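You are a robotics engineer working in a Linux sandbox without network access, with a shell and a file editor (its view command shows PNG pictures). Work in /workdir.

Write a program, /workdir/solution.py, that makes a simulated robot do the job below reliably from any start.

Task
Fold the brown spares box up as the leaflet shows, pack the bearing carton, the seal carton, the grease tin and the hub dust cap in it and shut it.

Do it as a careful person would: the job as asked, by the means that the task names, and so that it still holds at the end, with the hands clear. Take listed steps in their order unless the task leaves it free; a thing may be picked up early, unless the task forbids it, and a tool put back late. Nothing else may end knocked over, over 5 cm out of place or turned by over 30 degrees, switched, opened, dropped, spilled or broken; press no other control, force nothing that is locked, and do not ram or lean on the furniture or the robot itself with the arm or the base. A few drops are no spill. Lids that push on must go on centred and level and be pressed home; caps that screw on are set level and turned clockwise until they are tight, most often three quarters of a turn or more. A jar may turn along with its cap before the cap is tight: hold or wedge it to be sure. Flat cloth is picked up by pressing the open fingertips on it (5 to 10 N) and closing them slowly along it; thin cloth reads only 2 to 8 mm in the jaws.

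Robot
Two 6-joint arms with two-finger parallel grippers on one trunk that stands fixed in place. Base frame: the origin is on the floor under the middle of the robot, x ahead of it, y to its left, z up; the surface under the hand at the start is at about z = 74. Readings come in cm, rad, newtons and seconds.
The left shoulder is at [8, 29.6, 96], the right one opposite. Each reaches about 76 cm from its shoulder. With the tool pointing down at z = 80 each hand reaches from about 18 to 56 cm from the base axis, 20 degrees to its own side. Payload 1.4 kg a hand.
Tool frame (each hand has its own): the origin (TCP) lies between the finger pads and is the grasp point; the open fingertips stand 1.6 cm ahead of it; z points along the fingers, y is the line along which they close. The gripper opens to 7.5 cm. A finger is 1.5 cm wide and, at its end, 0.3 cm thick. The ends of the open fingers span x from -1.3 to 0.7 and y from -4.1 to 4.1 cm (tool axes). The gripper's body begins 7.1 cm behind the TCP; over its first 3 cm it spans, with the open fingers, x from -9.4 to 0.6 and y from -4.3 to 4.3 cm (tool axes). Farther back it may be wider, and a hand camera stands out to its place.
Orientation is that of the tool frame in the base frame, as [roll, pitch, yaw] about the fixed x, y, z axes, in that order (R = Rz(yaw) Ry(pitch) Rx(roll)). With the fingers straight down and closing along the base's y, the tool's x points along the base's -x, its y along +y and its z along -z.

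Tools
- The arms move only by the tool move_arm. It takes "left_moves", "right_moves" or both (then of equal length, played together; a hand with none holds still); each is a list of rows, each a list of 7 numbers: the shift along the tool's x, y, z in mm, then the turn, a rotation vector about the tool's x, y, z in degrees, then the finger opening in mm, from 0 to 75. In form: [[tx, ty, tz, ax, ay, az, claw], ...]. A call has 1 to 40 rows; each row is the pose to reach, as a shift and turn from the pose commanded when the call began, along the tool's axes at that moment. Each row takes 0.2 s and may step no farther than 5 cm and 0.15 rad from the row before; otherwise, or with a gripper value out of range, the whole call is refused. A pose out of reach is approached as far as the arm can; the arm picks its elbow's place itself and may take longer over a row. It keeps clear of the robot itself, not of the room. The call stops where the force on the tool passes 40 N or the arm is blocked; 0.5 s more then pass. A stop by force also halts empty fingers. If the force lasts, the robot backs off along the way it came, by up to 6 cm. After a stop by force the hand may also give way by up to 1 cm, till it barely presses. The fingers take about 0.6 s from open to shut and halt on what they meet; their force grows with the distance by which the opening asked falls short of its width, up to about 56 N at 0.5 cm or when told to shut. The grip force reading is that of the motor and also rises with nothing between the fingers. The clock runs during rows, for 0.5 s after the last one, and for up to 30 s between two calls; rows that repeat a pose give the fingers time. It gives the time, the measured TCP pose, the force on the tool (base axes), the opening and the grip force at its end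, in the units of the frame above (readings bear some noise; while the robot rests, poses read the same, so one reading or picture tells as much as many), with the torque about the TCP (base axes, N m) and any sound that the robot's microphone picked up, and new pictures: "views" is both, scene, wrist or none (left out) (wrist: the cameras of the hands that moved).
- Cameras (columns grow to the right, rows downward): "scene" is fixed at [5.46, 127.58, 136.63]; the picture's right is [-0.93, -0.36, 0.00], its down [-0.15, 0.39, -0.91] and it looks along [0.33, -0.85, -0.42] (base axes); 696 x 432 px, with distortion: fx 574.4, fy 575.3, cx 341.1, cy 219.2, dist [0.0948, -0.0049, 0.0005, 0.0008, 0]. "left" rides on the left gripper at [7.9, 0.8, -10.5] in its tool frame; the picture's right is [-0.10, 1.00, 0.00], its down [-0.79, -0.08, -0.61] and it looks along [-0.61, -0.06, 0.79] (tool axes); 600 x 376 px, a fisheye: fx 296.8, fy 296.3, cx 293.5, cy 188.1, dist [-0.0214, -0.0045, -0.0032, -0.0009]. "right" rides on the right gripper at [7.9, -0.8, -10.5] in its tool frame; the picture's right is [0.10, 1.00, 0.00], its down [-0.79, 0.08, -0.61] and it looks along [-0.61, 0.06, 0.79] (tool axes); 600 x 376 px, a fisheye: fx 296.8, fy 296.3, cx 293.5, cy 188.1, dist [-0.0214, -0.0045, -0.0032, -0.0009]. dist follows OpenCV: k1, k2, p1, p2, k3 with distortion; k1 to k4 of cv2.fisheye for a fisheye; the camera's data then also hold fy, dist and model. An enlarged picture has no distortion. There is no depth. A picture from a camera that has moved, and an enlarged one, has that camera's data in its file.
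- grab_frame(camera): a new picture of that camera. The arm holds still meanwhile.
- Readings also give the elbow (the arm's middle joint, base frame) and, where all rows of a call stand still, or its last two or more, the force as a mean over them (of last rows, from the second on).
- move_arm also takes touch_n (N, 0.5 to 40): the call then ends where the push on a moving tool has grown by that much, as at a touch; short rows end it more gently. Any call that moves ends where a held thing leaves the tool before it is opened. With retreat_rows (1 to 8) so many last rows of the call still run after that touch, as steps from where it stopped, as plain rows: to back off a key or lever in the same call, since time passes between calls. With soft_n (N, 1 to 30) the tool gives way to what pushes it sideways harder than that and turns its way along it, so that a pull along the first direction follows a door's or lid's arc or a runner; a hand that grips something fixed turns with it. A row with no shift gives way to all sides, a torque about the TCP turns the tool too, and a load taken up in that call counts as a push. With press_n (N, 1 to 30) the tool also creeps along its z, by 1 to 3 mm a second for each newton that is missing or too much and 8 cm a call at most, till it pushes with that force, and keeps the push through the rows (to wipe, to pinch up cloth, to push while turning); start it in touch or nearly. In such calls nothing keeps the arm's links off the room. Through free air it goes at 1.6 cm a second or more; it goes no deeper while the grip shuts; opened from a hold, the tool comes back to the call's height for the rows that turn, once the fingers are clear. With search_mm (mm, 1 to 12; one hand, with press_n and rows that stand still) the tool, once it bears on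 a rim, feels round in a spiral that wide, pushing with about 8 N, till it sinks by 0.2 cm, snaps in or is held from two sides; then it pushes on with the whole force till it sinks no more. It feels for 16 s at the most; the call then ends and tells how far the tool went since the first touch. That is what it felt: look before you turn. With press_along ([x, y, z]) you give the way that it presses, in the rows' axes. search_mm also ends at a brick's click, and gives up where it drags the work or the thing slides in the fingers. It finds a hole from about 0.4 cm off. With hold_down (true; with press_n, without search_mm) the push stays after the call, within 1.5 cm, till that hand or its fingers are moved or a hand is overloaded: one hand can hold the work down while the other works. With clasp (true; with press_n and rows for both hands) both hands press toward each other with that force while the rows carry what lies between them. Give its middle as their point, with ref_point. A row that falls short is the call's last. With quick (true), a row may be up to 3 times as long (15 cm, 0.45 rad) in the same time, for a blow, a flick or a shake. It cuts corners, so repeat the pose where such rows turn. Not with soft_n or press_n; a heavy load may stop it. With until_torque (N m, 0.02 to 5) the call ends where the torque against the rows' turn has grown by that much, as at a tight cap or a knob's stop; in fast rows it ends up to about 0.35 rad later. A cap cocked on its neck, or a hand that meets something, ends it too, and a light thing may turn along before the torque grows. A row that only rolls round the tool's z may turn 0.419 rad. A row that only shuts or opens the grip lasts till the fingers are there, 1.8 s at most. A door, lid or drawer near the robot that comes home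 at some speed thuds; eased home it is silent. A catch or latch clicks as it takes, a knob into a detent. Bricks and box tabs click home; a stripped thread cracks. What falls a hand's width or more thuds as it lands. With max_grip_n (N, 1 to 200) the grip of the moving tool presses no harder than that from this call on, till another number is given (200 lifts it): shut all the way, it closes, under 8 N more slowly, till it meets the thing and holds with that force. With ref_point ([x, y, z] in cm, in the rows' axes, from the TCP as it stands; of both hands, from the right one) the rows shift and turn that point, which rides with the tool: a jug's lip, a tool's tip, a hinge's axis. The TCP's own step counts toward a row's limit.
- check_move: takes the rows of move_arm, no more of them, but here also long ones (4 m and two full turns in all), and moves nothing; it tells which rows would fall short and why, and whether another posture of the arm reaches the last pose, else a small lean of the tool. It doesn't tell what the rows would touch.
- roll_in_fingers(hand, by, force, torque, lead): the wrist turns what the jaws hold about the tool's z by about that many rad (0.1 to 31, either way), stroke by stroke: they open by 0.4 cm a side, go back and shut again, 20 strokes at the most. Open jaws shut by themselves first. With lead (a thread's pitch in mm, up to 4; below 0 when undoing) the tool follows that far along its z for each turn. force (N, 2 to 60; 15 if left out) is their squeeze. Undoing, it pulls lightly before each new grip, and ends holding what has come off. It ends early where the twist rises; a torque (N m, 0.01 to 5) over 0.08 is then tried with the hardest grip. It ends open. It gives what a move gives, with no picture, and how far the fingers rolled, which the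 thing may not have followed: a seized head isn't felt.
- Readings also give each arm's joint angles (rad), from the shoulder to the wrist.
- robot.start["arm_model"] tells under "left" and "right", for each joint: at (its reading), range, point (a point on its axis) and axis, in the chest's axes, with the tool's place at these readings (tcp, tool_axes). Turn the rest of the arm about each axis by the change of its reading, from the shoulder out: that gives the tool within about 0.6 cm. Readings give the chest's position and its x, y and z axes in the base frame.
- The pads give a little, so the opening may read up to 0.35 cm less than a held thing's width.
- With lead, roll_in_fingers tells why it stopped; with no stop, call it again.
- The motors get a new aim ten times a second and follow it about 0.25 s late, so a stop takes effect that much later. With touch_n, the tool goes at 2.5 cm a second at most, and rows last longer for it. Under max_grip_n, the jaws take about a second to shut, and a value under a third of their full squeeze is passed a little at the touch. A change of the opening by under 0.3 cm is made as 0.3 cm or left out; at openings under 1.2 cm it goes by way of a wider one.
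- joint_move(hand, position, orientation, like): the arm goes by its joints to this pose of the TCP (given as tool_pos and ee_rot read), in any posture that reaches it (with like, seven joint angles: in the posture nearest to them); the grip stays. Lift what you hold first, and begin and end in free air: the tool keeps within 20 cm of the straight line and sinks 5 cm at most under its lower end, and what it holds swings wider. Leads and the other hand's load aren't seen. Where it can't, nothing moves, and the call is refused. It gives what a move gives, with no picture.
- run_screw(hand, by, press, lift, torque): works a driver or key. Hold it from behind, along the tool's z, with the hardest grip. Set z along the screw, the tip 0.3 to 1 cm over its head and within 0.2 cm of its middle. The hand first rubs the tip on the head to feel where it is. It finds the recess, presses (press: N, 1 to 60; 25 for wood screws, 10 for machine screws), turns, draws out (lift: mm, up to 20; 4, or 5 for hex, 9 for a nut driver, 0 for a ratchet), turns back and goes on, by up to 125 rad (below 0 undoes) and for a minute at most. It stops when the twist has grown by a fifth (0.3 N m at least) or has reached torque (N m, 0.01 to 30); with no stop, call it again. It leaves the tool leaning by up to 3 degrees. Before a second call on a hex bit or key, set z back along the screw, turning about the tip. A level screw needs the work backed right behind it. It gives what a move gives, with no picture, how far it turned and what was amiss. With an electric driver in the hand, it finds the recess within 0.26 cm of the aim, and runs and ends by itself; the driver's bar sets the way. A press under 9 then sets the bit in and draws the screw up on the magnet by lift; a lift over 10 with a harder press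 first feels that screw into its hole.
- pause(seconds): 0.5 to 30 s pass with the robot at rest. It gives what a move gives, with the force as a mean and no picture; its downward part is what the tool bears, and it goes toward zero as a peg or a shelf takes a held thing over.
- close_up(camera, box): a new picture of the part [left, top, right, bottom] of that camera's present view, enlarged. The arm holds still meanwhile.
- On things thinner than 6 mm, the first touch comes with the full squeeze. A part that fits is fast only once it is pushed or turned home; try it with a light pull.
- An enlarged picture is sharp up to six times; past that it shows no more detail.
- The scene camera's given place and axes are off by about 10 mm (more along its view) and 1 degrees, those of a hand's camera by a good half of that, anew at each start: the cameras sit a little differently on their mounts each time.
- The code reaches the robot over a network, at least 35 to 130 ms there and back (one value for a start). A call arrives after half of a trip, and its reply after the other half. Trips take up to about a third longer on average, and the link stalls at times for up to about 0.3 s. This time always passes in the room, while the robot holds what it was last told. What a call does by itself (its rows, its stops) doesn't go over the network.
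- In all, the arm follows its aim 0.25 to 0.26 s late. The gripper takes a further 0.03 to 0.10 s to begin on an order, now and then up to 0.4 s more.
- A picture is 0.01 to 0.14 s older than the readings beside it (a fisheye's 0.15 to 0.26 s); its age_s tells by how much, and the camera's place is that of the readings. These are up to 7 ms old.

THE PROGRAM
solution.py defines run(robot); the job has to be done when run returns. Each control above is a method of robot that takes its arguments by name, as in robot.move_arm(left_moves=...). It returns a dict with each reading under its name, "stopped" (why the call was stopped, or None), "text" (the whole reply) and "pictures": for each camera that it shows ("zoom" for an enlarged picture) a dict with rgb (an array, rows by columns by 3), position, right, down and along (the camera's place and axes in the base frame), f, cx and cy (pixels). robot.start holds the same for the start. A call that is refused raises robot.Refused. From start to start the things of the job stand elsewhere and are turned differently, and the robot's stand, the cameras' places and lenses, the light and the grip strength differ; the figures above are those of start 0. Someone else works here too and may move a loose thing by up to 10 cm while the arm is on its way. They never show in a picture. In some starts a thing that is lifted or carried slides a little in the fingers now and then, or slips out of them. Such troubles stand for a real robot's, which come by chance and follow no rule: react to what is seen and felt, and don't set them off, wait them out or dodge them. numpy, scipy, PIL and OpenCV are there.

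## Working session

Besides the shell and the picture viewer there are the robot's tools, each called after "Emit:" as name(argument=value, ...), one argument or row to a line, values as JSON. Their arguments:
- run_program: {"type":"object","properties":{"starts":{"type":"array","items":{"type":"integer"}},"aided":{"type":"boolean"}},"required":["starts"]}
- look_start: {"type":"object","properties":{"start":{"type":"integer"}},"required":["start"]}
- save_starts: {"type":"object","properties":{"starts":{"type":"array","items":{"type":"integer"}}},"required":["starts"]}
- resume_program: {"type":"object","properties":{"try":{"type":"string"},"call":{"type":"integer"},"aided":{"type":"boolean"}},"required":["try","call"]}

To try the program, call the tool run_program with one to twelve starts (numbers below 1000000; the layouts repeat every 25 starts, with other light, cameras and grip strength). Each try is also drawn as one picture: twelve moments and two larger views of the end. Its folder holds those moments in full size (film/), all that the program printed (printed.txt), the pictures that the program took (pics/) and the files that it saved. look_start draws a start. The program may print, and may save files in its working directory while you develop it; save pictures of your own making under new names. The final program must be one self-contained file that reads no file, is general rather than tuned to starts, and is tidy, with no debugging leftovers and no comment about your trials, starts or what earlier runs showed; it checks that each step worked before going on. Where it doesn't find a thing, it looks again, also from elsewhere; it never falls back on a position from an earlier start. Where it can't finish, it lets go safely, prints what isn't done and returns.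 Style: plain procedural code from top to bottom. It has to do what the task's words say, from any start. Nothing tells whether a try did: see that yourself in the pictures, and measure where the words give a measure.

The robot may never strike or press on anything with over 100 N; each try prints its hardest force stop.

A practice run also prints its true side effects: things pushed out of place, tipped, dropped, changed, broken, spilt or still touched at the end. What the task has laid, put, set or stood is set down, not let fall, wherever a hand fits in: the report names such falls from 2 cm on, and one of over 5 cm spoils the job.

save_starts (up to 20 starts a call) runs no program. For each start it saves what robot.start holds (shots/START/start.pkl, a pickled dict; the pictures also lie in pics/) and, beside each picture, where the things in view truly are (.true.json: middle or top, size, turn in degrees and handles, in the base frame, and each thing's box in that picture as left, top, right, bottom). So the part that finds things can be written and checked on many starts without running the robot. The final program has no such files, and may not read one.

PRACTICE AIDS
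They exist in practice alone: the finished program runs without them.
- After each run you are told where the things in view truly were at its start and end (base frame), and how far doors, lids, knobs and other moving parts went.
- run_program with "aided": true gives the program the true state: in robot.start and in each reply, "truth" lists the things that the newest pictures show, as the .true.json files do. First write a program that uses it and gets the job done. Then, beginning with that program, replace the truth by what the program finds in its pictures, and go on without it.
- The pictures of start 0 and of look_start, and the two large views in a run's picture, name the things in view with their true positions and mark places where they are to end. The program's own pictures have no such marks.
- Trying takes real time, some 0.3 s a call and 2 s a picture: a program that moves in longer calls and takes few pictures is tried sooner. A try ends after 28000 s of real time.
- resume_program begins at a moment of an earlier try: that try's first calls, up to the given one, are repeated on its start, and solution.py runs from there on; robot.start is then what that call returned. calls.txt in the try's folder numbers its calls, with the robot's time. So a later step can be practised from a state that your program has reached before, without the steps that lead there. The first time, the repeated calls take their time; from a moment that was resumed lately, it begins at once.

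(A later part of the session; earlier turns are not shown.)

```bash
cd /workdir; cat src/a_arm.py
```

```text
"""Fold the brown spares box as its leaflet shows, pack the four parts and shut it.

Lengths are in cm. The box frame has its origin on the table under the middle of the floor panel,
x toward the right side wall and y toward the lid.
"""
import re
from itertools import product

import cv2
import numpy as np
from scipy.ndimage import gaussian_filter, map_coordinates
from scipy.optimize import least_squares
from scipy.spatial.transform import Rotation

TABLE = 74.0
HANDS = ("left", "right")
SIDE = {"left": 1, "right": -1}
OTHER = {"left": "right", "right": "left"}
STATE = {}
ARM = {}


class Failed(Exception):
    """A step could not be done."""


# ---------------------------------------------------------------- geometry

def turn(vector):
    return cv2.Rodrigues(np.asarray(vector, float))[0]


def turn_vector(matrix):
    return Rotation.from_matrix(matrix).as_rotvec()


def about(axis, degrees):
    return turn(unit(axis) * np.radians(degrees))


def unit(vector):
    return np.asarray(vector, float) / np.linalg.norm(vector)


def pose(position, rotation=np.eye(3)):
    matrix = np.eye(4)
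    matrix[:3, :3], matrix[:3, 3] = rotation, position
    return matrix


def nudge(six):
    return pose(six[:3], turn(six[3:]))


def inverse(matrix):
    return pose(-matrix[:3, :3].T @ matrix[:3, 3], matrix[:3, :3].T)


def carry(matrix, points):
    return np.asarray(points, float) @ matrix[:3, :3].T + matrix[:3, 3]


def blend(a, b, share):
    return pose(a[:3, 3] + share * (b[:3, 3] - a[:3, 3]),
                a[:3, :3] @ turn(share * turn_vector(a[:3, :3].T @ b[:3, :3])))


def gap(a, b):
    """Distance and angle (rad) between two poses."""
    return np.linalg.norm(a[:3, 3] - b[:3, 3]), np.linalg.norm(turn_vector(a[:3, :3].T @ b[:3, :3]))


def on_table(x, y, yaw):
    return pose([x, y, TABLE], about(Z, yaw))


def wrap(degrees):
    return (degrees + 180) % 360 - 180


X, Y, Z = np.eye(3)
DOWN = np.diag([-1.0, 1.0, -1.0])

# ---------------------------------------------------------------- arm model

JOINT_RANGE = np.array([[-2.58, 3.01], [-1.53, 2.05], [0.45, 3.05], [-1.535, 1.535], [0.04, 3.1], [-2.059, 2.059]])
STIFFNESS = np.array([80.0, 80.0, 80.0, 10.0, 10.0, 10.0])
# Expected size of each error of an arm: foot (6), joint zeros (6), hand on the wrist (6), play (6), sag (6).
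ERROR_SIZE = np.r_[[0.5] * 3, [0.012] * 3, [0.012] * 6, [1.2] * 3, [0.06] * 3, [0.002] * 6,
                   0.0, 0.002, 0.002, 0.012, 0.012, 0.0] + 1e-6


def chain(hand, q):
    """Tool pose and joint axes (point, direction) of the ideal arm."""
    s = SIDE[hand]
    joints = [((6, 30 * s, 92), -s * Z, 0), ((8, 30 * s, 96), Y, 0), ((8, 30 * s, 122.4), Y, np.pi / 2),
              ((32.5, 30 * s, 128.4), Y, np.pi / 2), ((32.5, 30 * s, 121), s * X, np.pi / 2),
              ((32.5, 30 * s, 117.5), s * Z, 0)]
    link, axes = np.eye(4), []
    for (point, axis, zero), angle in zip(joints, q):
        axes.append((carry(link, point), link[:3, :3] @ axis))
        rotation = turn(axis * (angle - zero))
        link = link @ pose(point - rotation @ point, rotation)
    return link @ pose([28.1, 30 * s, 104.37], DOWN), axes


def joint_angles(hand, tool):
    """Joint angles of the ideal arm for a tool pose; the elbow is stretched where it is too far."""
    s = SIDE[hand]
    wrist = carry(tool, [-4.4, 0, -16.63]) - [6, 30 * s, 96]
    swing = np.arctan2(wrist[1], wrist[0])
    back = turn(-swing * Z)
    wrist, x, z = back @ wrist, back @ tool[:3, 0], back @ tool[:3, 2]
    link = unit([z[0], 0, z[2]])
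    reach = wrist - 7.4 * link - 2 * X
    upper, fore = 26.4, np.hypot(24.5, 6)
    bend = np.arccos(np.clip((reach[0] ** 2 + reach[2] ** 2 - upper ** 2 - fore ** 2) / (2 * upper * fore), -1, 1))
    q2 = np.arctan2(reach[0], reach[2]) - np.arctan2(fore * np.sin(bend), upper + fore * np.cos(bend))
    q3 = bend + np.arctan2(6, 24.5)
    q4 = np.arctan2(link[0], link[2]) % (2 * np.pi) - q2 - q3
    x0 = np.array([link[2], 0, -link[0]])
    return np.array([-s * swing, q2, q3, q4, np.pi / 2 + s * np.arcsin(z[1]),
                     -s * np.arctan2(x @ np.cross(z, x0), x @ x0)])


def slack(q):
    """How far the joints are from their ends (rad)."""
    return min(np.min(q - JOINT_RANGE[:, 0]), np.min(JOINT_RANGE[:, 1] - q))


def gravity_load(tool, axes):
    wrist = carry(tool, [-4.4, 0, -16.63])
    masses = [((axes[1][0] + axes[2][0]) / 2, 1.4, 2), ((axes[2][0] + axes[3][0]) / 2, 1.0, 3),
              ((axes[3][0] + wrist) / 2, 0.45, 4), (wrist + 5 * tool[:3, 2], 1.0, 6)]
    return np.array([sum(0.0981 * mass * ((at[0] - point[0]) * axis[1] - (at[1] - point[1]) * axis[0])
                         for at, mass, link in masses if link > j) for j, (point, axis) in enumerate(axes)])


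def leverage(hand, q, point):
    """Joint torques (N m) for each newton along the base axes at a point of the tool."""
    tool, axes = chain(hand, q)
    return np.array([np.cross(axis, carry(tool, point) - at) for at, axis in axes]) / 100


def true_tool(hand, q, lean, errors=None):
    """Where the tool really is at joint readings q, the joints having last moved the way of lean."""
    e = ARM[hand]["errors"] if errors is None else errors
    foot, wrist = pose([6, 30 * SIDE[hand], 92]), pose([-4.4, 0, -12])
    bent = q + e[6:12] + (e[18:24] - 0.002) * lean + e[24:30] * gravity_load(*chain(hand, q))
    return foot @ nudge(e[:6]) @ inverse(foot) @ chain(hand, bent)[0] @ wrist @ nudge(e[12:18]) @ inverse(wrist)


def solve(hand, target):
    """Joint readings at which the real tool is at the target."""
    ideal = target @ ARM[hand]["warp"]
    for _ in range(3):
        q = joint_angles(hand, ideal)
        ARM[hand]["warp"] = inverse(true_tool(hand, q, 0)) @ chain(hand, q)[0]
        ideal = target @ ARM[hand]["warp"]
    return joint_angles(hand, ideal)


def read_tool(hand):
    reading = STATE["reading"]
    return pose(reading[hand + "_tool_pos"], Rotation.from_euler("xyz", reading[hand + "_ee_rot"]).as_matrix())


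def read_joints(hand):
    return joint_angles(hand, read_tool(hand))


def read_lean(hand):
    return np.tanh((joint_angles(hand, ARM[hand]["command"]) - read_joints(hand)) / 0.006)


def tool_now(hand):
    return true_tool(hand, read_joints(hand), read_lean(hand))


def opening(hand):
    return STATE["reading"][hand + "_opening"]


# ---------------------------------------------------------------- motion

def call(name, **arguments):
    reply = getattr(STATE["robot"], name)(**arguments)
    if "time_s" in reply:
        STATE["reading"] = reply
    return reply


def start_arms(robot):
    STATE.update(robot=robot, reading=robot.start)
    for hand in HANDS:
        ARM[hand] = dict(errors=np.zeros(30), warp=np.eye(4), command=read_tool(hand), aim=read_tool(hand),
                         q=read_joints(hand), lean=np.zeros(6), grip=10 * min(opening(hand), 7.5),
                         push=np.zeros(3), touch=1.6 * Z, friction=np.array([0.005, 0.016, 0.012, 0.011, 0.009, 0.009]), lost=False)


def play(tracks, **options):
    """Run joint tracks {hand: [(q, grip, push), ...]}, one row per entry, leading each joint by its friction and load."""
    length = max(len(track) for track in tracks.values())
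    rows = {}
    for hand, track in tracks.items():
        arm, rows[hand] = ARM[hand], []
        for q, grip, push in track + track[-1:] * (length - len(track)):
            arm["lean"] = np.clip(arm["lean"] + (q - arm["q"]) / 0.002, -1, 1)
            arm["q"], arm["grip"], arm["push"] = q, grip, push
            led = q + (arm["friction"] + 0.002 - arm["errors"][18:24]) * arm["lean"]
            led = led + leverage(hand, q, arm["touch"]) @ push / STIFFNESS
            rows[hand].append((chain(hand, np.clip(led, *JOINT_RANGE.T))[0], grip))
    done = 0
    while done < length:
        steps, reached, at = {hand: [] for hand in rows}, [], {hand: ARM[hand]["command"] for hand in rows}
        for i in range(done, length):
            parts = int(max(max(np.divide(gap(at[hand], rows[hand][i][0]), (4.8, 0.145))) for hand in rows)) + 1
            reached += [i] * (parts - 1) + [i + 1]
            for hand in rows:
                goal, grip = rows[hand][i]
                steps[hand] += [(blend(at[hand], goal, (k + 1) / parts), grip) for k in range(parts)]
                at[hand] = goal
        moves = {}
        for hand in steps:
            shifts = [(inverse(ARM[hand]["command"]) @ goal, grip) for goal, grip in steps[hand][:40]]
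            moves[hand + "_moves"] = [[*map(float, 10 * shift[:3, 3]), *map(float, np.degrees(turn_vector(shift[:3, :3]))),
                                       float(grip)] for shift, grip in shifts]
            ARM[hand]["command"] = steps[hand][:40][-1][0]
        reply = call("move_arm", views="none", **moves, **options)
        done, stop = reached[:40][-1], reply["stopped"] or ""
        if stop or "out of reach" in reply["text"]:
            print("a move was cut short:", stop or "out of reach")
            for hand in steps:
                ARM[hand].update(command=read_tool(hand), lost=True)
            row = re.search(r"row (\d+)", stop)
            if "held thing left" in stop and row:
                done = reached[min(int(row[1]), len(reached)) - 1]
            else:
                for hand in steps:
                    ARM[hand].update(aim=tool_now(hand), q=read_joints(hand), push=np.zeros(3))
                return False
    return True


def find_command(hand):
    """After a stop the commanded pose is known only roughly: set it anew, in free air."""
    if ARM[hand]["lost"]:
        command = ARM[hand]["command"]
        call("joint_move", hand=hand, position=command[:3, 3].tolist(),
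             orientation=Rotation.from_matrix(command[:3, :3]).as_euler("xyz").tolist())
        ARM[hand]["lost"] = False


def go(paths, speed=8.0, rest=0, **options):
    """Follow straight lines through {hand: [pose or (pose, grip, push), ...]} at speed cm/s, the hands in step."""
    tracks = {hand: [] for hand in paths}
    now = {hand: (ARM[hand]["aim"], ARM[hand]["grip"], ARM[hand]["push"]) for hand in paths}
    for i in range(max(map(len, paths.values()))):
        goals = {}
        for hand, path in paths.items():
            goal = path[min(i, len(path) - 1)]
            goal = goal if isinstance(goal, tuple) else (goal,)
            goals[hand] = goal + now[hand][len(goal):]
        lengths = [max(*np.multiply(gap(now[hand][0], goal), (1, 14)), abs(grip - now[hand][1]) / 20,
                       np.linalg.norm(push - now[hand][2]) / 8) for hand, (goal, grip, push) in goals.items()]
        count = max(1, int(np.ceil(max(lengths) / (0.2 * speed) - 1e-6)))
        for hand, (goal, grip, push) in goals.items():
            for share in np.arange(1, count + 1) / count:
                q = solve(hand, blend(now[hand][0], goal, share))
                if slack(q) < -0.03:
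                    print(f"the {hand} hand is at the end of its reach", np.round(q, 2))
                tracks[hand].append((q, now[hand][1] + share * (grip - now[hand][1]), now[hand][2] + share * (push - now[hand][2])))
            ARM[hand]["aim"] = goal
        now = goals
    return play({hand: track + track[-1:] * rest for hand, track in tracks.items()}, **options)


def swing(goals, grips=None, rest=1):
    """Move freely to {hand: pose}, by the joints."""
    for hand in goals:
        find_command(hand)
    ends = {hand: solve(hand, goal) for hand, goal in goals.items()}
    count = 2 + int(max(max(np.abs(ends[hand] - ARM[hand]["q"]).max() / 0.12, gap(ARM[hand]["aim"], goal)[0] / 3.5)
                        for hand, goal in goals.items()))
    shares = [*np.arange(1, count) / count, 1 - 0.4 / count, 1 - 0.1 / count] + [1] * (1 + rest)
    tracks = {}
    for hand, goal in goals.items():
        begin, grip = ARM[hand]["q"], (grips or {}).get(hand, ARM[hand]["grip"])
        tracks[hand] = [(begin + share * (ends[hand] - begin), grip, np.zeros(3)) for share in shares]
        ARM[hand]["aim"] = goal
    return play(tracks)
```

```bash
cd /workdir; cat src/b_see.py
```

```text
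# ---------------------------------------------------------------- the box as hinged panels

def box_panels():
    """Each panel's parent, the middle of its crease, the way out from the crease, its length and its corners, all flat."""
    def both(half):
        return half + [(-x, y) for x, y in half[::-1]]

    rows = [("floor", None, (0, 0), Y, both([(8.65, -9.15), (8.65, 9.15)])),
            ("front wall", "floor", (0, -9.15), -Y, both([(8.8, -14.47), (8.8, -9.15)])),
            ("wall top", "front wall", (0, -14.47), -Y, both([(8.36, -15.13), (8.8, -14.47)])),
            ("inner wall", "wall top", (0, -15.13), -Y, both([(3.0, -20.24), (3.2, -20.54), (6.33, -20.54), (6.53, -20.24),
                                                              (8.09, -20.24), (8.36, -15.13)])),
            ("back wall", "floor", (0, 9.15), Y, both([(8.63, 9.15), (8.63, 14.46)])),
            ("lid", "back wall", (0, 14.46), Y, both([(8.24, 14.46), (8.24, 31.75)])),
            ("lid flap", "lid", (0, 31.75), Y, both([(7.77, 31.75), (6.57, 36.3)]))]
    for side, s in (("right", 1), ("left", -1)):
        ear = [(9, 8.82), (13.77, 8.82), (13.77, 12.83), (12.77, 14.8), (9, 14.8)]
        wing = [(8.17, 15.14), (9, 15.34), (10, 15.93), (10.9, 16.97), (12.7, 20.13), (12.7, 29.43), (8.17, 31.02)]
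        for name, parent, crease, out, corners in [
                ("side", "floor", (8.65, 0), X, [(8.65, -8.82), (13.95, -8.82), (13.95, 8.82), (8.65, 8.82)]),
                ("front ear", side + " side", (11.4, -8.82), -Y, [(x, -y) for x, y in ear[::-1]]),
                ("back ear", side + " side", (11.4, 8.82), Y, ear), ("lid wing", "lid", (8.17, 24.8), X, wing)]:
            rows.append((f"{side} {name}", parent, (s * crease[0], crease[1]), out * [s, 1, 1],
                         [(s * x, y) for x, y in corners[::s]]))
    panels = {}
    for name, parent, crease, out, corners in rows:
        crease, corners = np.r_[crease, 0.15], np.c_[corners, np.full(len(corners), 0.15)]
        length = {"wall top": 5.77, "inner wall": 5.11}.get(name, np.max((corners - crease) @ out))
        panels[name] = dict(parent=parent, crease=crease, out=out, length=length, corners=corners)
    return panels


PANELS = box_panels()
BOX = dict(angles=dict.fromkeys(PANELS, 0.0))


def box_frame():
    return on_table(*BOX["place"])


def panel_frames(angles):
    """What carries each panel from its flat place to its folded place, in the box frame."""
    frames = {None: np.eye(4)}
    for name, panel in PANELS.items():
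        rotation = about(np.cross(panel["out"], Z), angles[name])
        frames[name] = frames[panel["parent"]] @ pose(panel["crease"] - rotation @ panel["crease"], rotation)
    return frames


# ---------------------------------------------------------------- cameras

def camera_pose(picture):
    u, _, v = np.linalg.svd(np.array([picture["right"], picture["down"], picture["along"]], float).T)
    return pose(picture["position"], u @ v)


def project(picture, camera, points):
    local = (np.asarray(points, float) - camera[:3, 3]) @ camera[:3, :3]
    k = picture.get("dist")
    if picture.get("model") == "fisheye":
        radius = np.hypot(local[..., 0], local[..., 1]) + 1e-9
        angle = np.arctan2(radius, local[..., 2])
        a = np.minimum(angle, 1.1) ** 2
        x, y = (local[..., i] * angle * (1 + a * (k[0] + a * (k[1] + a * (k[2] + a * k[3])))) / radius for i in (0, 1))
    else:
        x, y = (local[..., i] / np.maximum(local[..., 2], 1e-3) for i in (0, 1))
        if k is not None and len(k):
            a = np.minimum(x * x + y * y, 2)
            gain = 1 + a * (k[0] + a * (k[1] + a * k[4]))
            x, y = x * gain + 2 * k[2] * x * y + k[3] * (a + 2 * x * x), y * gain + k[2] * (a + 2 * y * y) + 2 * k[3] * x * y
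    return np.stack([picture["f"] * x + picture["cx"], picture.get("fy", picture["f"]) * y + picture["cy"]], -1)


def camera_now(name):
    return STATE["scene"] if name == "scene" else tool_now(name) @ ARM[name]["mount"]


def snap(name):
    """A new picture, with the camera's best known pose."""
    picture = call("grab_frame", camera=name)["pictures"][name]
    return dict(picture, name=name, camera=camera_now(name))


def enlarge(name, points):
    """An enlarged picture of the part of a camera's view that holds the points."""
    whole = STATE["robot"].start["pictures"][name]
    height, width = whole["rgb"].shape[:2]
    pixels = project(whole, camera_now(name), points)
    low = np.clip(pixels.min(0), 0, [width - 40, height - 40])
    high = np.clip(pixels.max(0), low + 40, [width, height])
    picture = call("close_up", camera=name, box=[*map(int, low), *map(int, high)])["pictures"]["zoom"]
    return dict(picture, name=name, camera=camera_now(name))


def top_view(picture, xs, ys, z):
    """The picture as laid on the level plane at height z, indexed by x and y; black where it doesn't reach."""
    grid = np.stack([*np.meshgrid(xs, ys, indexing="ij"), np.full((len(xs), len(ys)), z)], -1)
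    pixels = project(picture, picture["camera"], grid).astype(np.float32)
    return cv2.remap(picture["rgb"], pixels[..., 0], pixels[..., 1], cv2.INTER_LINEAR)


def card_and_table(rgb):
    r, g, b = np.moveaxis(rgb.astype(np.float32), -1, 0)
    card = (r > 1.18 * b) & (g > 1.06 * b) & (r > 1.04 * g) & (r < 1.6 * g) & (r > 50)
    return card, (b > 1.12 * r) & (b > 40)


# ---------------------------------------------------------------- the flat blank and the calibration of the arms

HALF_OUTLINE = np.array([
    (0, -20.24), (3.0, -20.24), (3.2, -20.54), (6.33, -20.54), (6.53, -20.24), (8.09, -20.24), (8.36, -15.13),
    (8.8, -14.6), (9, -14.8), (12.77, -14.8), (13.77, -12.83), (13.77, -8.82), (13.95, -8.82), (13.95, 8.82),
    (13.77, 8.82), (13.77, 12.83), (12.77, 14.8), (9, 14.8), (9, 15.34), (10, 15.93), (10.9, 16.97), (12.7, 20.13),
    (12.7, 29.43), (8.25, 31.02), (8.24, 31.75), (7.77, 31.75), (6.57, 36.3), (0, 36.3)])
OUTLINE = np.vstack([HALF_OUTLINE, HALF_OUTLINE[::-1] * [-1, 1]])


def outline_samples():
    points, normals = [], []
    for a, b in zip(OUTLINE, OUTLINE[1:]):
        for distance in np.arange(0.4, np.linalg.norm(b - a) - 0.3, 0.5):
            along = unit(b - a)
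            x, y = a + distance * along
            if not (8.9 < abs(x) < 10.5 and 14 < y < 17):
                points.append([x, y, 0.3])
                normals.append([along[1], -along[0], 0])
    return np.array(points), np.array(normals)


def outline_edges(picture, camera, reach):
    """Where the card meets the table, within reach pixels of the outline; camera is in the box frame."""
    warmth = gaussian_filter(picture["rgb"][..., 0].astype(np.float32) - picture["rgb"][..., 2], 0.7)
    points, normals = outline_samples()
    points[np.sum((camera[:3, 3] - points) * normals, 1) > 0, 2] = 0.17
    pixels = project(picture, camera, points)
    along = project(picture, camera, points + 0.05 * np.cross(Z, normals)) - pixels
    across = along[:, ::-1] * [1, -1] / (np.linalg.norm(along, axis=1)[:, None] + 1e-9)
    across *= np.sign(np.sum((project(picture, camera, points + 0.05 * normals) - pixels) * across, 1))[:, None]
    offsets = np.arange(-reach - 3, reach + 3.01, 0.5)
    scan = pixels[:, None] + across[:, None] * offsets[:, None]
    value = map_coordinates(warmth, [scan[..., 1], scan[..., 0]], order=1, cval=np.nan)
    drop = np.nan_to_num(np.where((value[:, :-12] > 15) & (value[:, 12:] < -10), value[:, 4:-8] - value[:, 8:-4], 0))
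    best = np.clip(drop.argmax(1), 1, drop.shape[1] - 2)
    before, peak, after = (drop[np.arange(len(best)), best + i] for i in (-1, 0, 1))
    found = (peak > 18) & (peak >= before) & (peak >= after)
    offset = offsets[best + 6] + 0.25 * (before - after) / np.minimum(before - 2 * peak + after, -1e-6)
    return points[found], (pixels + across * offset[:, None])[found], across[found]


def fit_camera(picture, guess, reaches=(40, 30, 20, 10, 5, 3, 2)):
    """The camera's pose in the box frame from the flat blank's outline, its covariance and the edges that fit."""
    six = np.zeros(6)
    for reach in reaches:
        points, pixels, across = outline_edges(picture, guess @ nudge(six), reach)

        def misses(six):
            return np.r_[np.sum((project(picture, guess @ nudge(six), points) - pixels) * across, 1),
                         0.2 * six[:3], 4 * six[3:]]

        fit = least_squares(misses, six, loss="cauchy", f_scale=max(reach / 5, 0.5))
        six = fit.x
    return guess @ nudge(six), 0.6 * np.linalg.inv(fit.jac.T @ fit.jac), int(np.sum(np.abs(fit.fun[:-6]) < 0.8))


def search_blank(picture):
    """The camera's pose in the box frame, with no guess of where the blank lies, and the edges that fit."""
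    xs, ys = np.arange(-15, 110, 0.8), np.arange(-85, 85, 0.8)
    card, table = card_and_table(top_view(picture, xs, ys, TABLE + 0.3))
    seen = card.astype(np.float32) - table
    hits = []
    for yaw in range(0, 360, 4):
        shape = np.zeros((91, 91), np.uint8)
        corners = (OUTLINE - [0, 8]) @ about(Z, yaw)[:2, :2].T / 0.8 + 45
        cv2.fillPoly(shape, [np.round(corners[:, ::-1]).astype(np.int32)], 1)
        score = cv2.matchTemplate(seen, 2 * shape.astype(np.float32) - cv2.dilate(shape, np.ones((9, 9))), cv2.TM_CCORR)
        i, j = np.unravel_index(score.argmax(), score.shape)
        hits.append((score.max(), yaw, on_table(xs[i + 45], ys[j + 45], yaw) @ pose(-8 * Y)))
    best = max(hits, key=lambda hit: hit[0])
    turned = max((hit for hit in hits if abs(wrap(hit[1] - best[1])) > 150), key=lambda hit: hit[0])
    fits = [fit_camera(picture, inverse(hit[2]) @ picture["camera"]) for hit in (best, turned)]
    return max(fits, key=lambda fit: fit[2])


def find_fingertips(hand):
    """Correct the camera's place on the hand by where the open fingertips show against the card."""
    mount, half = ARM[hand]["mount"], opening(hand) / 2 + 0.156
    tips = np.array([[0.55, -half, 1.43], [0.55, half, 1.43]])
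    picture = enlarge(hand, carry(tool_now(hand), [tip + [dx, dy, 0] for tip in tips for dx in (-3, 3) for dy in (-2, 2)]))
    red = gaussian_filter(picture["rgb"][..., 0].astype(np.float32), 1.0)
    scale, seen = picture["f"] / 14, []
    card = card_and_table(cv2.blur(picture["rgb"], (5, 5)))[0]
    _, labels = cv2.connectedComponents(cv2.morphologyEx((~card).astype(np.uint8), cv2.MORPH_OPEN, np.ones((7, 7))))
    for column, row in project(picture, mount, tips):
        left, top = max(int(column - 2.2 * scale), 0), max(int(row - 2.2 * scale), 0)
        part = labels[top:int(row + 2.2 * scale), left:int(column + 2.2 * scale)]
        rows, columns = np.nonzero(part == np.bincount(part[-1], minlength=2)[1:].argmax() + 1)
        if len(rows) < 200 or rows.min() < 0.4 * scale:
            return False
        left, top = left + int(columns[rows.argmin()] - 0.4 * scale), top + int(rows.min() - 0.3 * scale)
        part = red[top:top + int(0.9 * scale), max(left, 0):left + int(0.9 * scale)]
        dark, bright = np.percentile(part, 5), np.median(part[:int(0.2 * scale)])
        rows, columns = np.nonzero(part < (dark + bright) / 2)
        if bright < 1.4 * dark or left < 0 or rows.min() < 2:
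            return False
        end = rows < rows.min() + 0.2 * scale
        seen.append([left + columns[end].mean(), top + rows[end].mean()])
    fit = least_squares(lambda six: np.r_[(project(picture, mount @ nudge(six), tips) - seen).ravel() / 0.5,
                                          six[:3] / 0.8, six[3:] / 0.008], np.zeros(6))
    if fit.cost < 15:
        ARM[hand]["mount"] = mount @ nudge(fit.x)
        for view in STATE["views"]:
            view["age"] = 0
        adjust()
    return fit.cost < 15


def adjust():
    """Fit the errors of both arms and the blank's places to all views of the flat blank."""
    views, places = STATE["views"], STATE["places"]
    size = np.r_[ERROR_SIZE, ERROR_SIZE, np.tile([30.0, 30.0, 60.0], len(places))]
    values = np.r_[ARM["left"]["errors"], ARM["right"]["errors"], np.ravel(places)]
    mean = np.r_[np.zeros(60), np.ravel(places)]

    def miss(view, values):
        hand, first = view["hand"], 30 * HANDS.index(view["hand"])
        camera = true_tool(hand, view["q"], view["lean"], values[first:first + 30]) @ ARM[hand]["mount"]
        off = inverse(on_table(*values[60:].reshape(-1, 3)[view["place"]]) @ view["camera"]) @ camera
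        return view["weight"] @ np.r_[off[:3, 3], turn_vector(off[:3, :3])]

    for _ in range(3):
        normal, pull = np.diag(size ** -2), (mean - values) / size ** 2
        for view in views:
            first, now = 30 * HANDS.index(view["hand"]), miss(view, values)
            if "slope" not in view or view["age"] < 6:
                view["slope"] = np.zeros((6, 33))
                view["free"] = np.r_[first:first + 30, 60 + 3 * view["place"] + np.arange(3)]
                for k, index in enumerate(view["free"]):
                    view["slope"][:, k] = (miss(view, values + 1e-5 * (np.arange(len(values)) == index)) - now) / 1e-5
            view["age"] += 1
            view["miss"] = np.linalg.norm(now)
            trust = 1 / (1 + (view["miss"] / 5) ** 2) if view["age"] > 2 else 1
            normal[np.ix_(view["free"], view["free"])] += trust * view["slope"].T @ view["slope"]
            pull[view["free"]] -= trust * view["slope"].T @ now
        values = values + np.linalg.solve(normal, pull)
    ARM["left"]["errors"], ARM["right"]["errors"] = values[:30], values[30:60]
    places[:] = values[60:].reshape(-1, 3).tolist()
    BOX["place"] = np.array(places[-1])
    for hand in HANDS:
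        ARM[hand]["aim"] = true_tool(hand, ARM[hand]["q"], 0)


def sight_blank(hand):
    """Add a view of the flat blank to the calibration. A blank that has moved gets a new place."""
    picture, places = snap(hand), STATE["places"]
    known = sum(view["hand"] == hand for view in STATE["views"])
    camera, spread, edges = fit_camera(picture, inverse(box_frame()) @ picture["camera"]) if places else (None, None, 0)
    if edges < 110:
        camera, spread, edges = max((camera, spread, edges), search_blank(picture), key=lambda fit: fit[2])
    if edges < 70:
        return False
    frame = picture["camera"] @ inverse(camera)
    if not places or STATE["blank moved"] or (known >= 3 and gap(frame, box_frame())[0] > 2.0):
        places.append([frame[0, 3], frame[1, 3], np.degrees(np.arctan2(frame[1, 0], frame[0, 0]))])
        STATE["blank moved"] = False
    spread = spread + np.diag(np.r_[[0.05] * 3, [0.0015] * 3] ** 2)
    STATE["views"].append(dict(hand=hand, q=read_joints(hand), lean=read_lean(hand), camera=camera, age=0,
                               place=len(places) - 1, weight=np.linalg.cholesky(np.linalg.inv(spread)).T))
    adjust()
    return True




def hand_pose(hand, tip, lean_out=0.0, lean_side=0.0, roll=0.0):
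    """Fingertips at a point, turned in degrees from pointing down with the camera toward the shoulder."""
    swing = np.degrees(np.arctan2(tip[1] - 30 * SIDE[hand], tip[0] - 6))
    return pose(tip, about(Z, swing) @ about(Y, -lean_out) @ about(X, lean_side) @ about(Z, roll) @ DOWN) @ pose(-1.6 * Z)


def rest_pose(hand):
    return hand_pose(hand, [30, 36 * SIDE[hand], 98])


def learn_friction(hand):
    arm = ARM[hand]
    lag = (joint_angles(hand, arm["command"]) - read_joints(hand)) * arm["lean"]
    arm["lags"].append(np.where(np.abs(arm["lean"]) == 1, lag, arm["friction"]))
    arm["friction"] = np.clip(0.92 * np.median(arm["lags"], 0), 0.002, 0.04)


def calibrate():
    """Look at the flat blank from several postures of each arm, and at the fingertips."""
    STATE.update({"views": [], "places": [], "blank moved": False})
    STATE["scene"] = camera_pose(STATE["robot"].start["pictures"]["scene"])
    for hand in HANDS:
        ARM[hand]["mount"] = inverse(read_tool(hand)) @ camera_pose(STATE["robot"].start["pictures"][hand])
        ARM[hand]["lags"] = [ARM[hand]["friction"]]
    swing({hand: rest_pose(hand) for hand in HANDS}, dict(left=75, right=75))
    postures = [((32, 10, 99), 0, 0, 35), ((36, 2, 90), 10, 0, 0), ((42, 12, 88), 15, 20, 75),
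                ((40, -4, 87), 25, -20, -60), ((30, 4, 86), 0, -25, 20), ((44, 4, 88), 35, 25, -20),
                ((40, 14, 86), 5, -15, -70), ((36, -6, 88), 20, 10, 85)]
    for hand in HANDS:
        s = SIDE[hand]
        for (x, y, z), lean_out, lean_side, roll in postures:
            swing({hand: hand_pose(hand, [x, y * s, z], lean_out, lean_side * s, roll * s)}, rest=2)
            learn_friction(hand)
            sight_blank(hand)
        if sum(view["hand"] == hand for view in STATE["views"]) < 5:
            raise Failed("the flat box was not found")
        for y in (1, 23, 4, 20):
            spot = carry(box_frame(), y * Y)
            away = spot - [6, 30 * s, TABLE]
            lean_out = np.clip(3 * (np.linalg.norm(away) - 42), 0, 45)
            tip = spot + 5 * (np.cos(np.radians(lean_out + 30)) * Z - np.sin(np.radians(lean_out + 30)) * unit(away))
            goal = hand_pose(hand, tip + 1.5 * Z, lean_out)
            if slack(solve(hand, goal)) > 0.03:
                swing({hand: raised(goal, 4)})
                go({hand: [goal]}, rest=2)
                found = find_fingertips(hand)
                sight_blank(hand)
                go({hand: [raised(goal, 5)]})
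                if found:
                    break
        else:
            raise Failed(f"the {hand} fingertips were not seen")
        swing({hand: rest_pose(hand)})
```

```bash
cd /workdir; cat src/c_act.py
```

```text
# ---------------------------------------------------------------- hand poses in the box frame

# Balls (x, y, z, radius) that hold the hand behind its fingers, in the tool frame.
HAND_BALLS = np.array([(x, y, -7.8, 1.3) for x in (-0.8, -4.4, -8) for y in (-4, 4)] +
                      [(-8.4, 0, -5.2, 1.5), (-4.4, 0, -10, 3), (-4.4, 0, -16.6, 3.8), (4, 0, -11, 1.8), (8.3, 0, -11.5, 1.8)])


def aim_at(at, along, camera, point=(0, 0, 1.6)):
    """Pose of a tool that points along a way, its camera to one side and its point at a place (all box frame)."""
    z = unit(along)
    x = unit(camera - np.dot(camera, z) * z)
    return box_frame() @ pose(at, np.column_stack([x, np.cross(z, x), z])) @ pose(-np.asarray(point, float))


def slant(toward, degrees):
    """A way that leans from straight down toward a level way."""
    return np.sin(np.radians(degrees)) * unit(toward) - np.cos(np.radians(degrees)) * Z


def raised(tool, height):
    return pose(height * Z) @ tool


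def backed(tool, distance):
    return tool @ pose(-distance * Z)


def box_rims(skip=()):
    """Points along the edges of the panels, in the base frame."""
    frames, points = panel_frames(BOX["angles"]), []
    for name, panel in PANELS.items():
        if name not in skip:
            corners = carry(box_frame() @ frames[name], panel["corners"])
            for a, b in zip(corners, np.roll(corners, 1, 0)):
                points += list(np.linspace(a, b, int(np.linalg.norm(b - a) / 1.5) + 1, endpoint=False))
    return np.array(points)


def room(hand, tool, rims):
    """How well a pose suits an arm: the least of its margins to joint ends, the robot's body, the table and the box."""
    q = joint_angles(hand, tool @ ARM[hand]["warp"])
    centres, radii = carry(tool, HAND_BALLS[:, :3]), HAND_BALLS[:, 3]
    link = about(Z, -SIDE[hand] * np.degrees(q[0])) @ about(Y, np.degrees(sum(q[1:4]))) @ Z
    centres, radii = np.vstack([centres, centres[8] - 7.4 * link]), np.r_[radii, 3.5]
    body = np.hypot(np.maximum(centres[:, 0] - 15.5, 0), np.maximum(centres[:, 2] - 89.5, 0)) - radii
    box = np.linalg.norm(centres[:, None] - rims, axis=2).min(1) - radii
    return min(25 * (slack(q) - 0.05), body.min() - 2, 5 * (np.min(centres[:, 2] - radii) - TABLE - 0.4), 4 * (box.min() - 0.4))


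# ---------------------------------------------------------------- folding a panel whose neighbour lies on the table

def astride(way, at, tilt, point=(0, 0, 1.6)):
    """Pose of jaws that close across a crease, the fingers tilted outward over it."""
    along = slant(way["out"], tilt) * np.cos(np.radians(way["lean"])) + way["toward"] * np.sin(np.radians(way["lean"]))
    return aim_at(at + way["shift"] * way["toward"], along, -way["toward"], point)


def on_panel(name, angle, inside):
    """The point so far inside the free edge of a panel that is folded by the angle."""
    panel, angles = PANELS[name], dict.fromkeys(PANELS, 0.0)
    angles[name] = angle
    return carry(panel_frames(angles)[name], panel["crease"] + (panel["length"] - inside) * panel["out"])


def springs_to(most):
    """The angle at which a crease stays after it was bent to the angle most."""
    return max(0.6 * most - 10, most - 65)


def best_way(name, spots, places, leans, lean_cost):
    """The hand, its side, lean and place along the crease that leave the most room at the spots (point, tilt)."""
    out, home, best = PANELS[name]["out"], box_frame(), dict(margin=-99)
    shifts = [on_table(*place) @ inverse(home) for place in places]
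    rims = [carry(shift, box_rims(skip=(name, "inner wall"))) for shift in shifts]
    span = 4 if name.endswith("side") else 2
    for hand, toward, lean, shift in product(HANDS, (np.cross(out, Z), np.cross(Z, out)), leans, (0, span, -span)):
        way = dict(hand=hand, out=out, toward=toward, lean=lean, shift=shift)
        cost, margin = lean_cost * abs(lean) + 0.1 * abs(shift), 6
        for (at, tilt), i in product(spots, range(len(places))):
            if margin - cost > best["margin"]:
                margin = min(margin, room(hand, shifts[i] @ astride(way, at, tilt), rims[i]))
        if margin - cost > best["margin"]:
            best = dict(way, margin=margin - cost)
    return best


def way_to_pinch(name, place):
    spots = [(on_panel(name, 57, PANELS[name]["length"] / 2), 57), (on_panel(name, 0, 3.5) + 5 * Z, -5), (on_panel(name, 0, 3.5), -5)]
    return best_way(name, spots, [place], (0, 10, -10, 20), 0.1)


def way_to_bend(name, place, most):
    begin = BOX["angles"][name]
    first = (on_panel(name, begin, 1.2), max(begin - 90, -22))
    spots = [(on_panel(name, most, 2), most - 90), (first[0] + 4 * Z, first[1]), first, (on_panel(name, 105, 2), 15)]
    return best_way(name, spots, [place], (0, 15, -15, 30), 0.04)


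def inner_tip(way, width):
    """The middle of the rounded end of the finger on the neighbour's side, in the tool frame."""
    side = -np.sign((inverse(box_frame()) @ astride(way, 0 * Z, 0))[:3, 1] @ way["out"])
    return np.array([0.5 * np.sign(way["lean"]), side * (width / 2 + 0.16), 1.44])


def clear_for(hand, tool, grip):
    """Send the other hand to its rest and bring this one to a pose."""
    if gap(ARM[OTHER[hand]]["aim"], rest_pose(OTHER[hand]))[0] > 2:
        swing({OTHER[hand]: rest_pose(OTHER[hand])}, rest=0)
    swing({hand: tool}, {hand: grip})


def squeeze(hand):
    return STATE["reading"][hand + "_finger_force"]


def pinch_up(name, way):
    """Press one fingertip on the neighbour, close the other on the panel's edge and tilt the hand, which lifts the edge."""
    hand, out, edge, length = way["hand"], way["out"], on_panel(name, 0, 0), PANELS[name]["length"]
    inward, width, shut = -box_frame()[:3, :3] @ out, min(length + 1.4, 6.9), 10 * length - 7
    wide = width + 0.6

    def at(height, tilt, width, inside):
        return astride(way, edge - (inside + 0.16) * out + (height + 0.01) * Z, tilt, inner_tip(way, width))

    clear_for(hand, at(8, -5, wide, width), 10 * wide)
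    ARM[hand]["touch"] = inner_tip(way, 3)
    go({hand: [at(1.2, -5, wide, width)]})
    go({hand: [at(0.5, -4.5, wide, width)] + [(at(0.4, -3.5, wide, width), 10 * wide, -push * Z) for push in (6, 13, 19, 23, 26)]},
       speed=3, rest=1)
    go({hand: [(at(0.4, -3.5, width, width), shut)]}, speed=30, rest=5, max_grip_n=20)
    for tilt, press, push, rest in ((3, 26, 7, 0), (11, 26, 7, 0), (20, 26, 5, 3), (40, 20, 1, 0), (57, 14, 0, 1), (30, 12, 0, 0)):
        width = opening(hand)
        ARM[hand]["touch"] = inner_tip(way, width)
        go({hand: [(at(0.3, tilt, width, width + 0.008 * min(tilt, 44)), shut, push * inward - press * Z)]}, speed=4, rest=rest)
        if tilt in (20, 57): tell(f"t{tilt}", hand)  # dev
        if opening(hand) < shut / 10 + 0.08:
            break
    width = opening(hand)
    go({hand: [(at(0.3, tilt, width, width + 0.3), 10 * width + 2, -8 * Z), (at(0.3, tilt, width + 1.5, width + 0.3), 10 * width + 15),
               (at(0.4, tilt, width + 1.5, width + 0.3), 10 * width + 15, 0 * Z), at(4.5, 10, width + 1.5, width + 0.3)]}, speed=6)
    ARM[hand]["touch"] = 1.6 * Z
    BOX["angles"][name] = 25


def face_grip(name, way, angle):
    """Pose that holds a panel by its faces at an angle; below 68 degrees the jaws scissor it."""
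    tilt = max(angle - 90, -22)
    across = 2.0 * np.sin(np.radians(90 + tilt - angle))
    return astride(way, on_panel(name, angle, 2.0) + across / 2 * slant(way["out"], 90 + tilt), tilt)


def grip_and_bend(name, way, most):
    """Take a lifted panel by its faces and bend it to the angle most."""
    hand, begin, press = way["hand"], BOX["angles"][name], -6 * Z
    tool, width = face_grip(name, way, begin), 20 * np.sin(np.radians(max(68 - begin, 0)))
    clear_for(hand, raised(backed(tool, 2.5), 3), width + 16)
    go({hand: [backed(tool, 2.5), tool]}, speed=5, rest=1)
    go({hand: [(tool, width + 3), (tool, 0, press / 2)]}, speed=4, rest=1, max_grip_n=20)
    tell("closed", hand)  # dev
    go({hand: [(face_grip(name, way, angle), 0, press) for angle in np.linspace(begin, max(begin, 68), 7)[1:]]}, speed=4, max_grip_n=200)
    go({hand: [face_grip(name, way, angle) for angle in np.linspace(max(begin, 68), most, 10)[1:]]}, speed=7, rest=3)
    tell("most", hand)  # dev


def let_spring(name, way, most):
    hand, last = way["hand"], max(springs_to(most) + 8, 68)
    tool = face_grip(name, way, last)
    go({hand: [face_grip(name, way, angle) for angle in np.linspace(most, last, 6)[1:]] +
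        [(tool, 0, 0 * Z), (tool, 35), tool, backed(tool, 4)]}, speed=8)
    BOX["angles"][name] = springs_to(most)


def crease_hard(name, way, most, seconds):
    """Bear down on a gripped panel for a while, so that it springs back less."""
    inward = -box_frame()[:3, :3] @ way["out"]
    tool = face_grip(name, way, most)
    go({way["hand"]: [(tool, 0, 6 * inward - 15 * Z), (tool, 0, 7 * inward - 20 * Z)]}, speed=5, rest=5 * seconds)
    tell("hard", way["hand"])  # dev
    go({way["hand"]: [(tool, 0, -6 * Z)]})


def move_box(goal, handles):
    """Take a standing panel and slide the box along the table to a place."""
    begin = BOX["place"].copy()
    change = np.r_[goal[:2] - begin[:2], wrap(goal[2] - begin[2])]
    places = [begin + share * change for share in np.linspace(0, 1, 9)]
    ways = []
    for name in handles:
        spot = (on_panel(name, BOX["angles"][name], 2), BOX["angles"][name] - 90)
        ways.append((best_way(name, [spot, (spot[0] + 5 * Z, spot[1])], places[::4], (0, 15, -15, 30), 0.04), spot))
    way, spot = max(ways, key=lambda entry: entry[0]["margin"])
    hand, tool = way["hand"], astride(way, *spot)
    print("move", way, spot)  # dev
    clear_for(hand, raised(backed(tool, 3.5), 2), 35)
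    go({hand: [backed(tool, 3.5), tool, (tool, 0)]}, speed=6, rest=2, max_grip_n=200)
    path = [on_table(*place) @ inverse(box_frame()) @ tool for place in places]
    go({hand: [raised(tool, 0.15) for tool in path] + path[-1:]}, speed=9, rest=2)
    tell("moved", hand)  # dev
    go({hand: [(path[-1], 30), backed(path[-1], 5)]})
    BOX["place"] = places[-1]


def hold_down(hand, at, force, along, camera):
    """Press the shut fingertips on a point of the box and leave them there."""
    tool = aim_at(np.asarray(at, float), along, camera)
    ARM[hand]["touch"] = 1.6 * Z
    swing({hand: raised(tool, 8)}, {hand: 0}, rest=0)
    go({hand: [raised(tool, 1)]})
    go({hand: [tool] + [(tool, 0, -share * force * Z) for share in (0.3, 0.6, 1)]}, speed=4)


def let_go(hand):
    tool = ARM[hand]["aim"]
    go({hand: [(tool, 0, 0 * Z), raised(tool, 8)]})


def ear_grip(name, angle, flip):
    """Pose that holds an ear by its faces from above, the camera toward the ear's end (flip 1) or its crease (-1)."""
    panel = PANELS[name]
    side = panel["parent"]
    frame = panel_frames({**BOX["angles"], name: angle, side: 87})[name]
    up = PANELS[side]["out"]
    at = carry(frame, panel["crease"] + (3.8 + 0.5 * flip) * panel["out"] + 0.8 * up)
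    return aim_at(at, frame[:3, :3] @ -up, flip * frame[:3, :3] @ panel["out"])


def turn_ear(name, hand, most):
    """Roll an ear inward as far as the wrist allows, at most to the angle most."""
    begin, rims, best = BOX["angles"][name], box_rims(), (0, 0)
    for flip in (1, -1):
        reach = 0
        for angle in np.linspace(begin, most, 16):
            tool = ear_grip(name, angle, flip)
            if min(room(hand, tool, rims), room(hand, raised(tool, 3), rims)) < 0.5:
                break
            reach = angle
        print("  ear", name, hand, flip, round(reach))  # dev
        best = max(best, (reach, flip))
    most, flip = best
    if most < begin + 30:
        raise Failed(f"the {name} is out of reach")
    tool = ear_grip(name, begin, flip)
    swing({hand: raised(tool, 6)}, {hand: 32}, rest=0)
    go({hand: [backed(tool, 2.5), tool, (tool, 0)]}, speed=6, rest=2, max_grip_n=200)
    go({hand: [ear_grip(name, angle, flip) for angle in np.linspace(begin, most, 16)[1:]]}, speed=9, rest=3)
    tell("most", hand)  # dev
    last = springs_to(most) + 5
    tool = ear_grip(name, last, flip)
    go({hand: [ear_grip(name, angle, flip) for angle in np.linspace(most, last, 7)[1:]] + [(tool, 24), tool, backed(tool, 5)]}, speed=9)
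    BOX["angles"][name] = springs_to(most)
```

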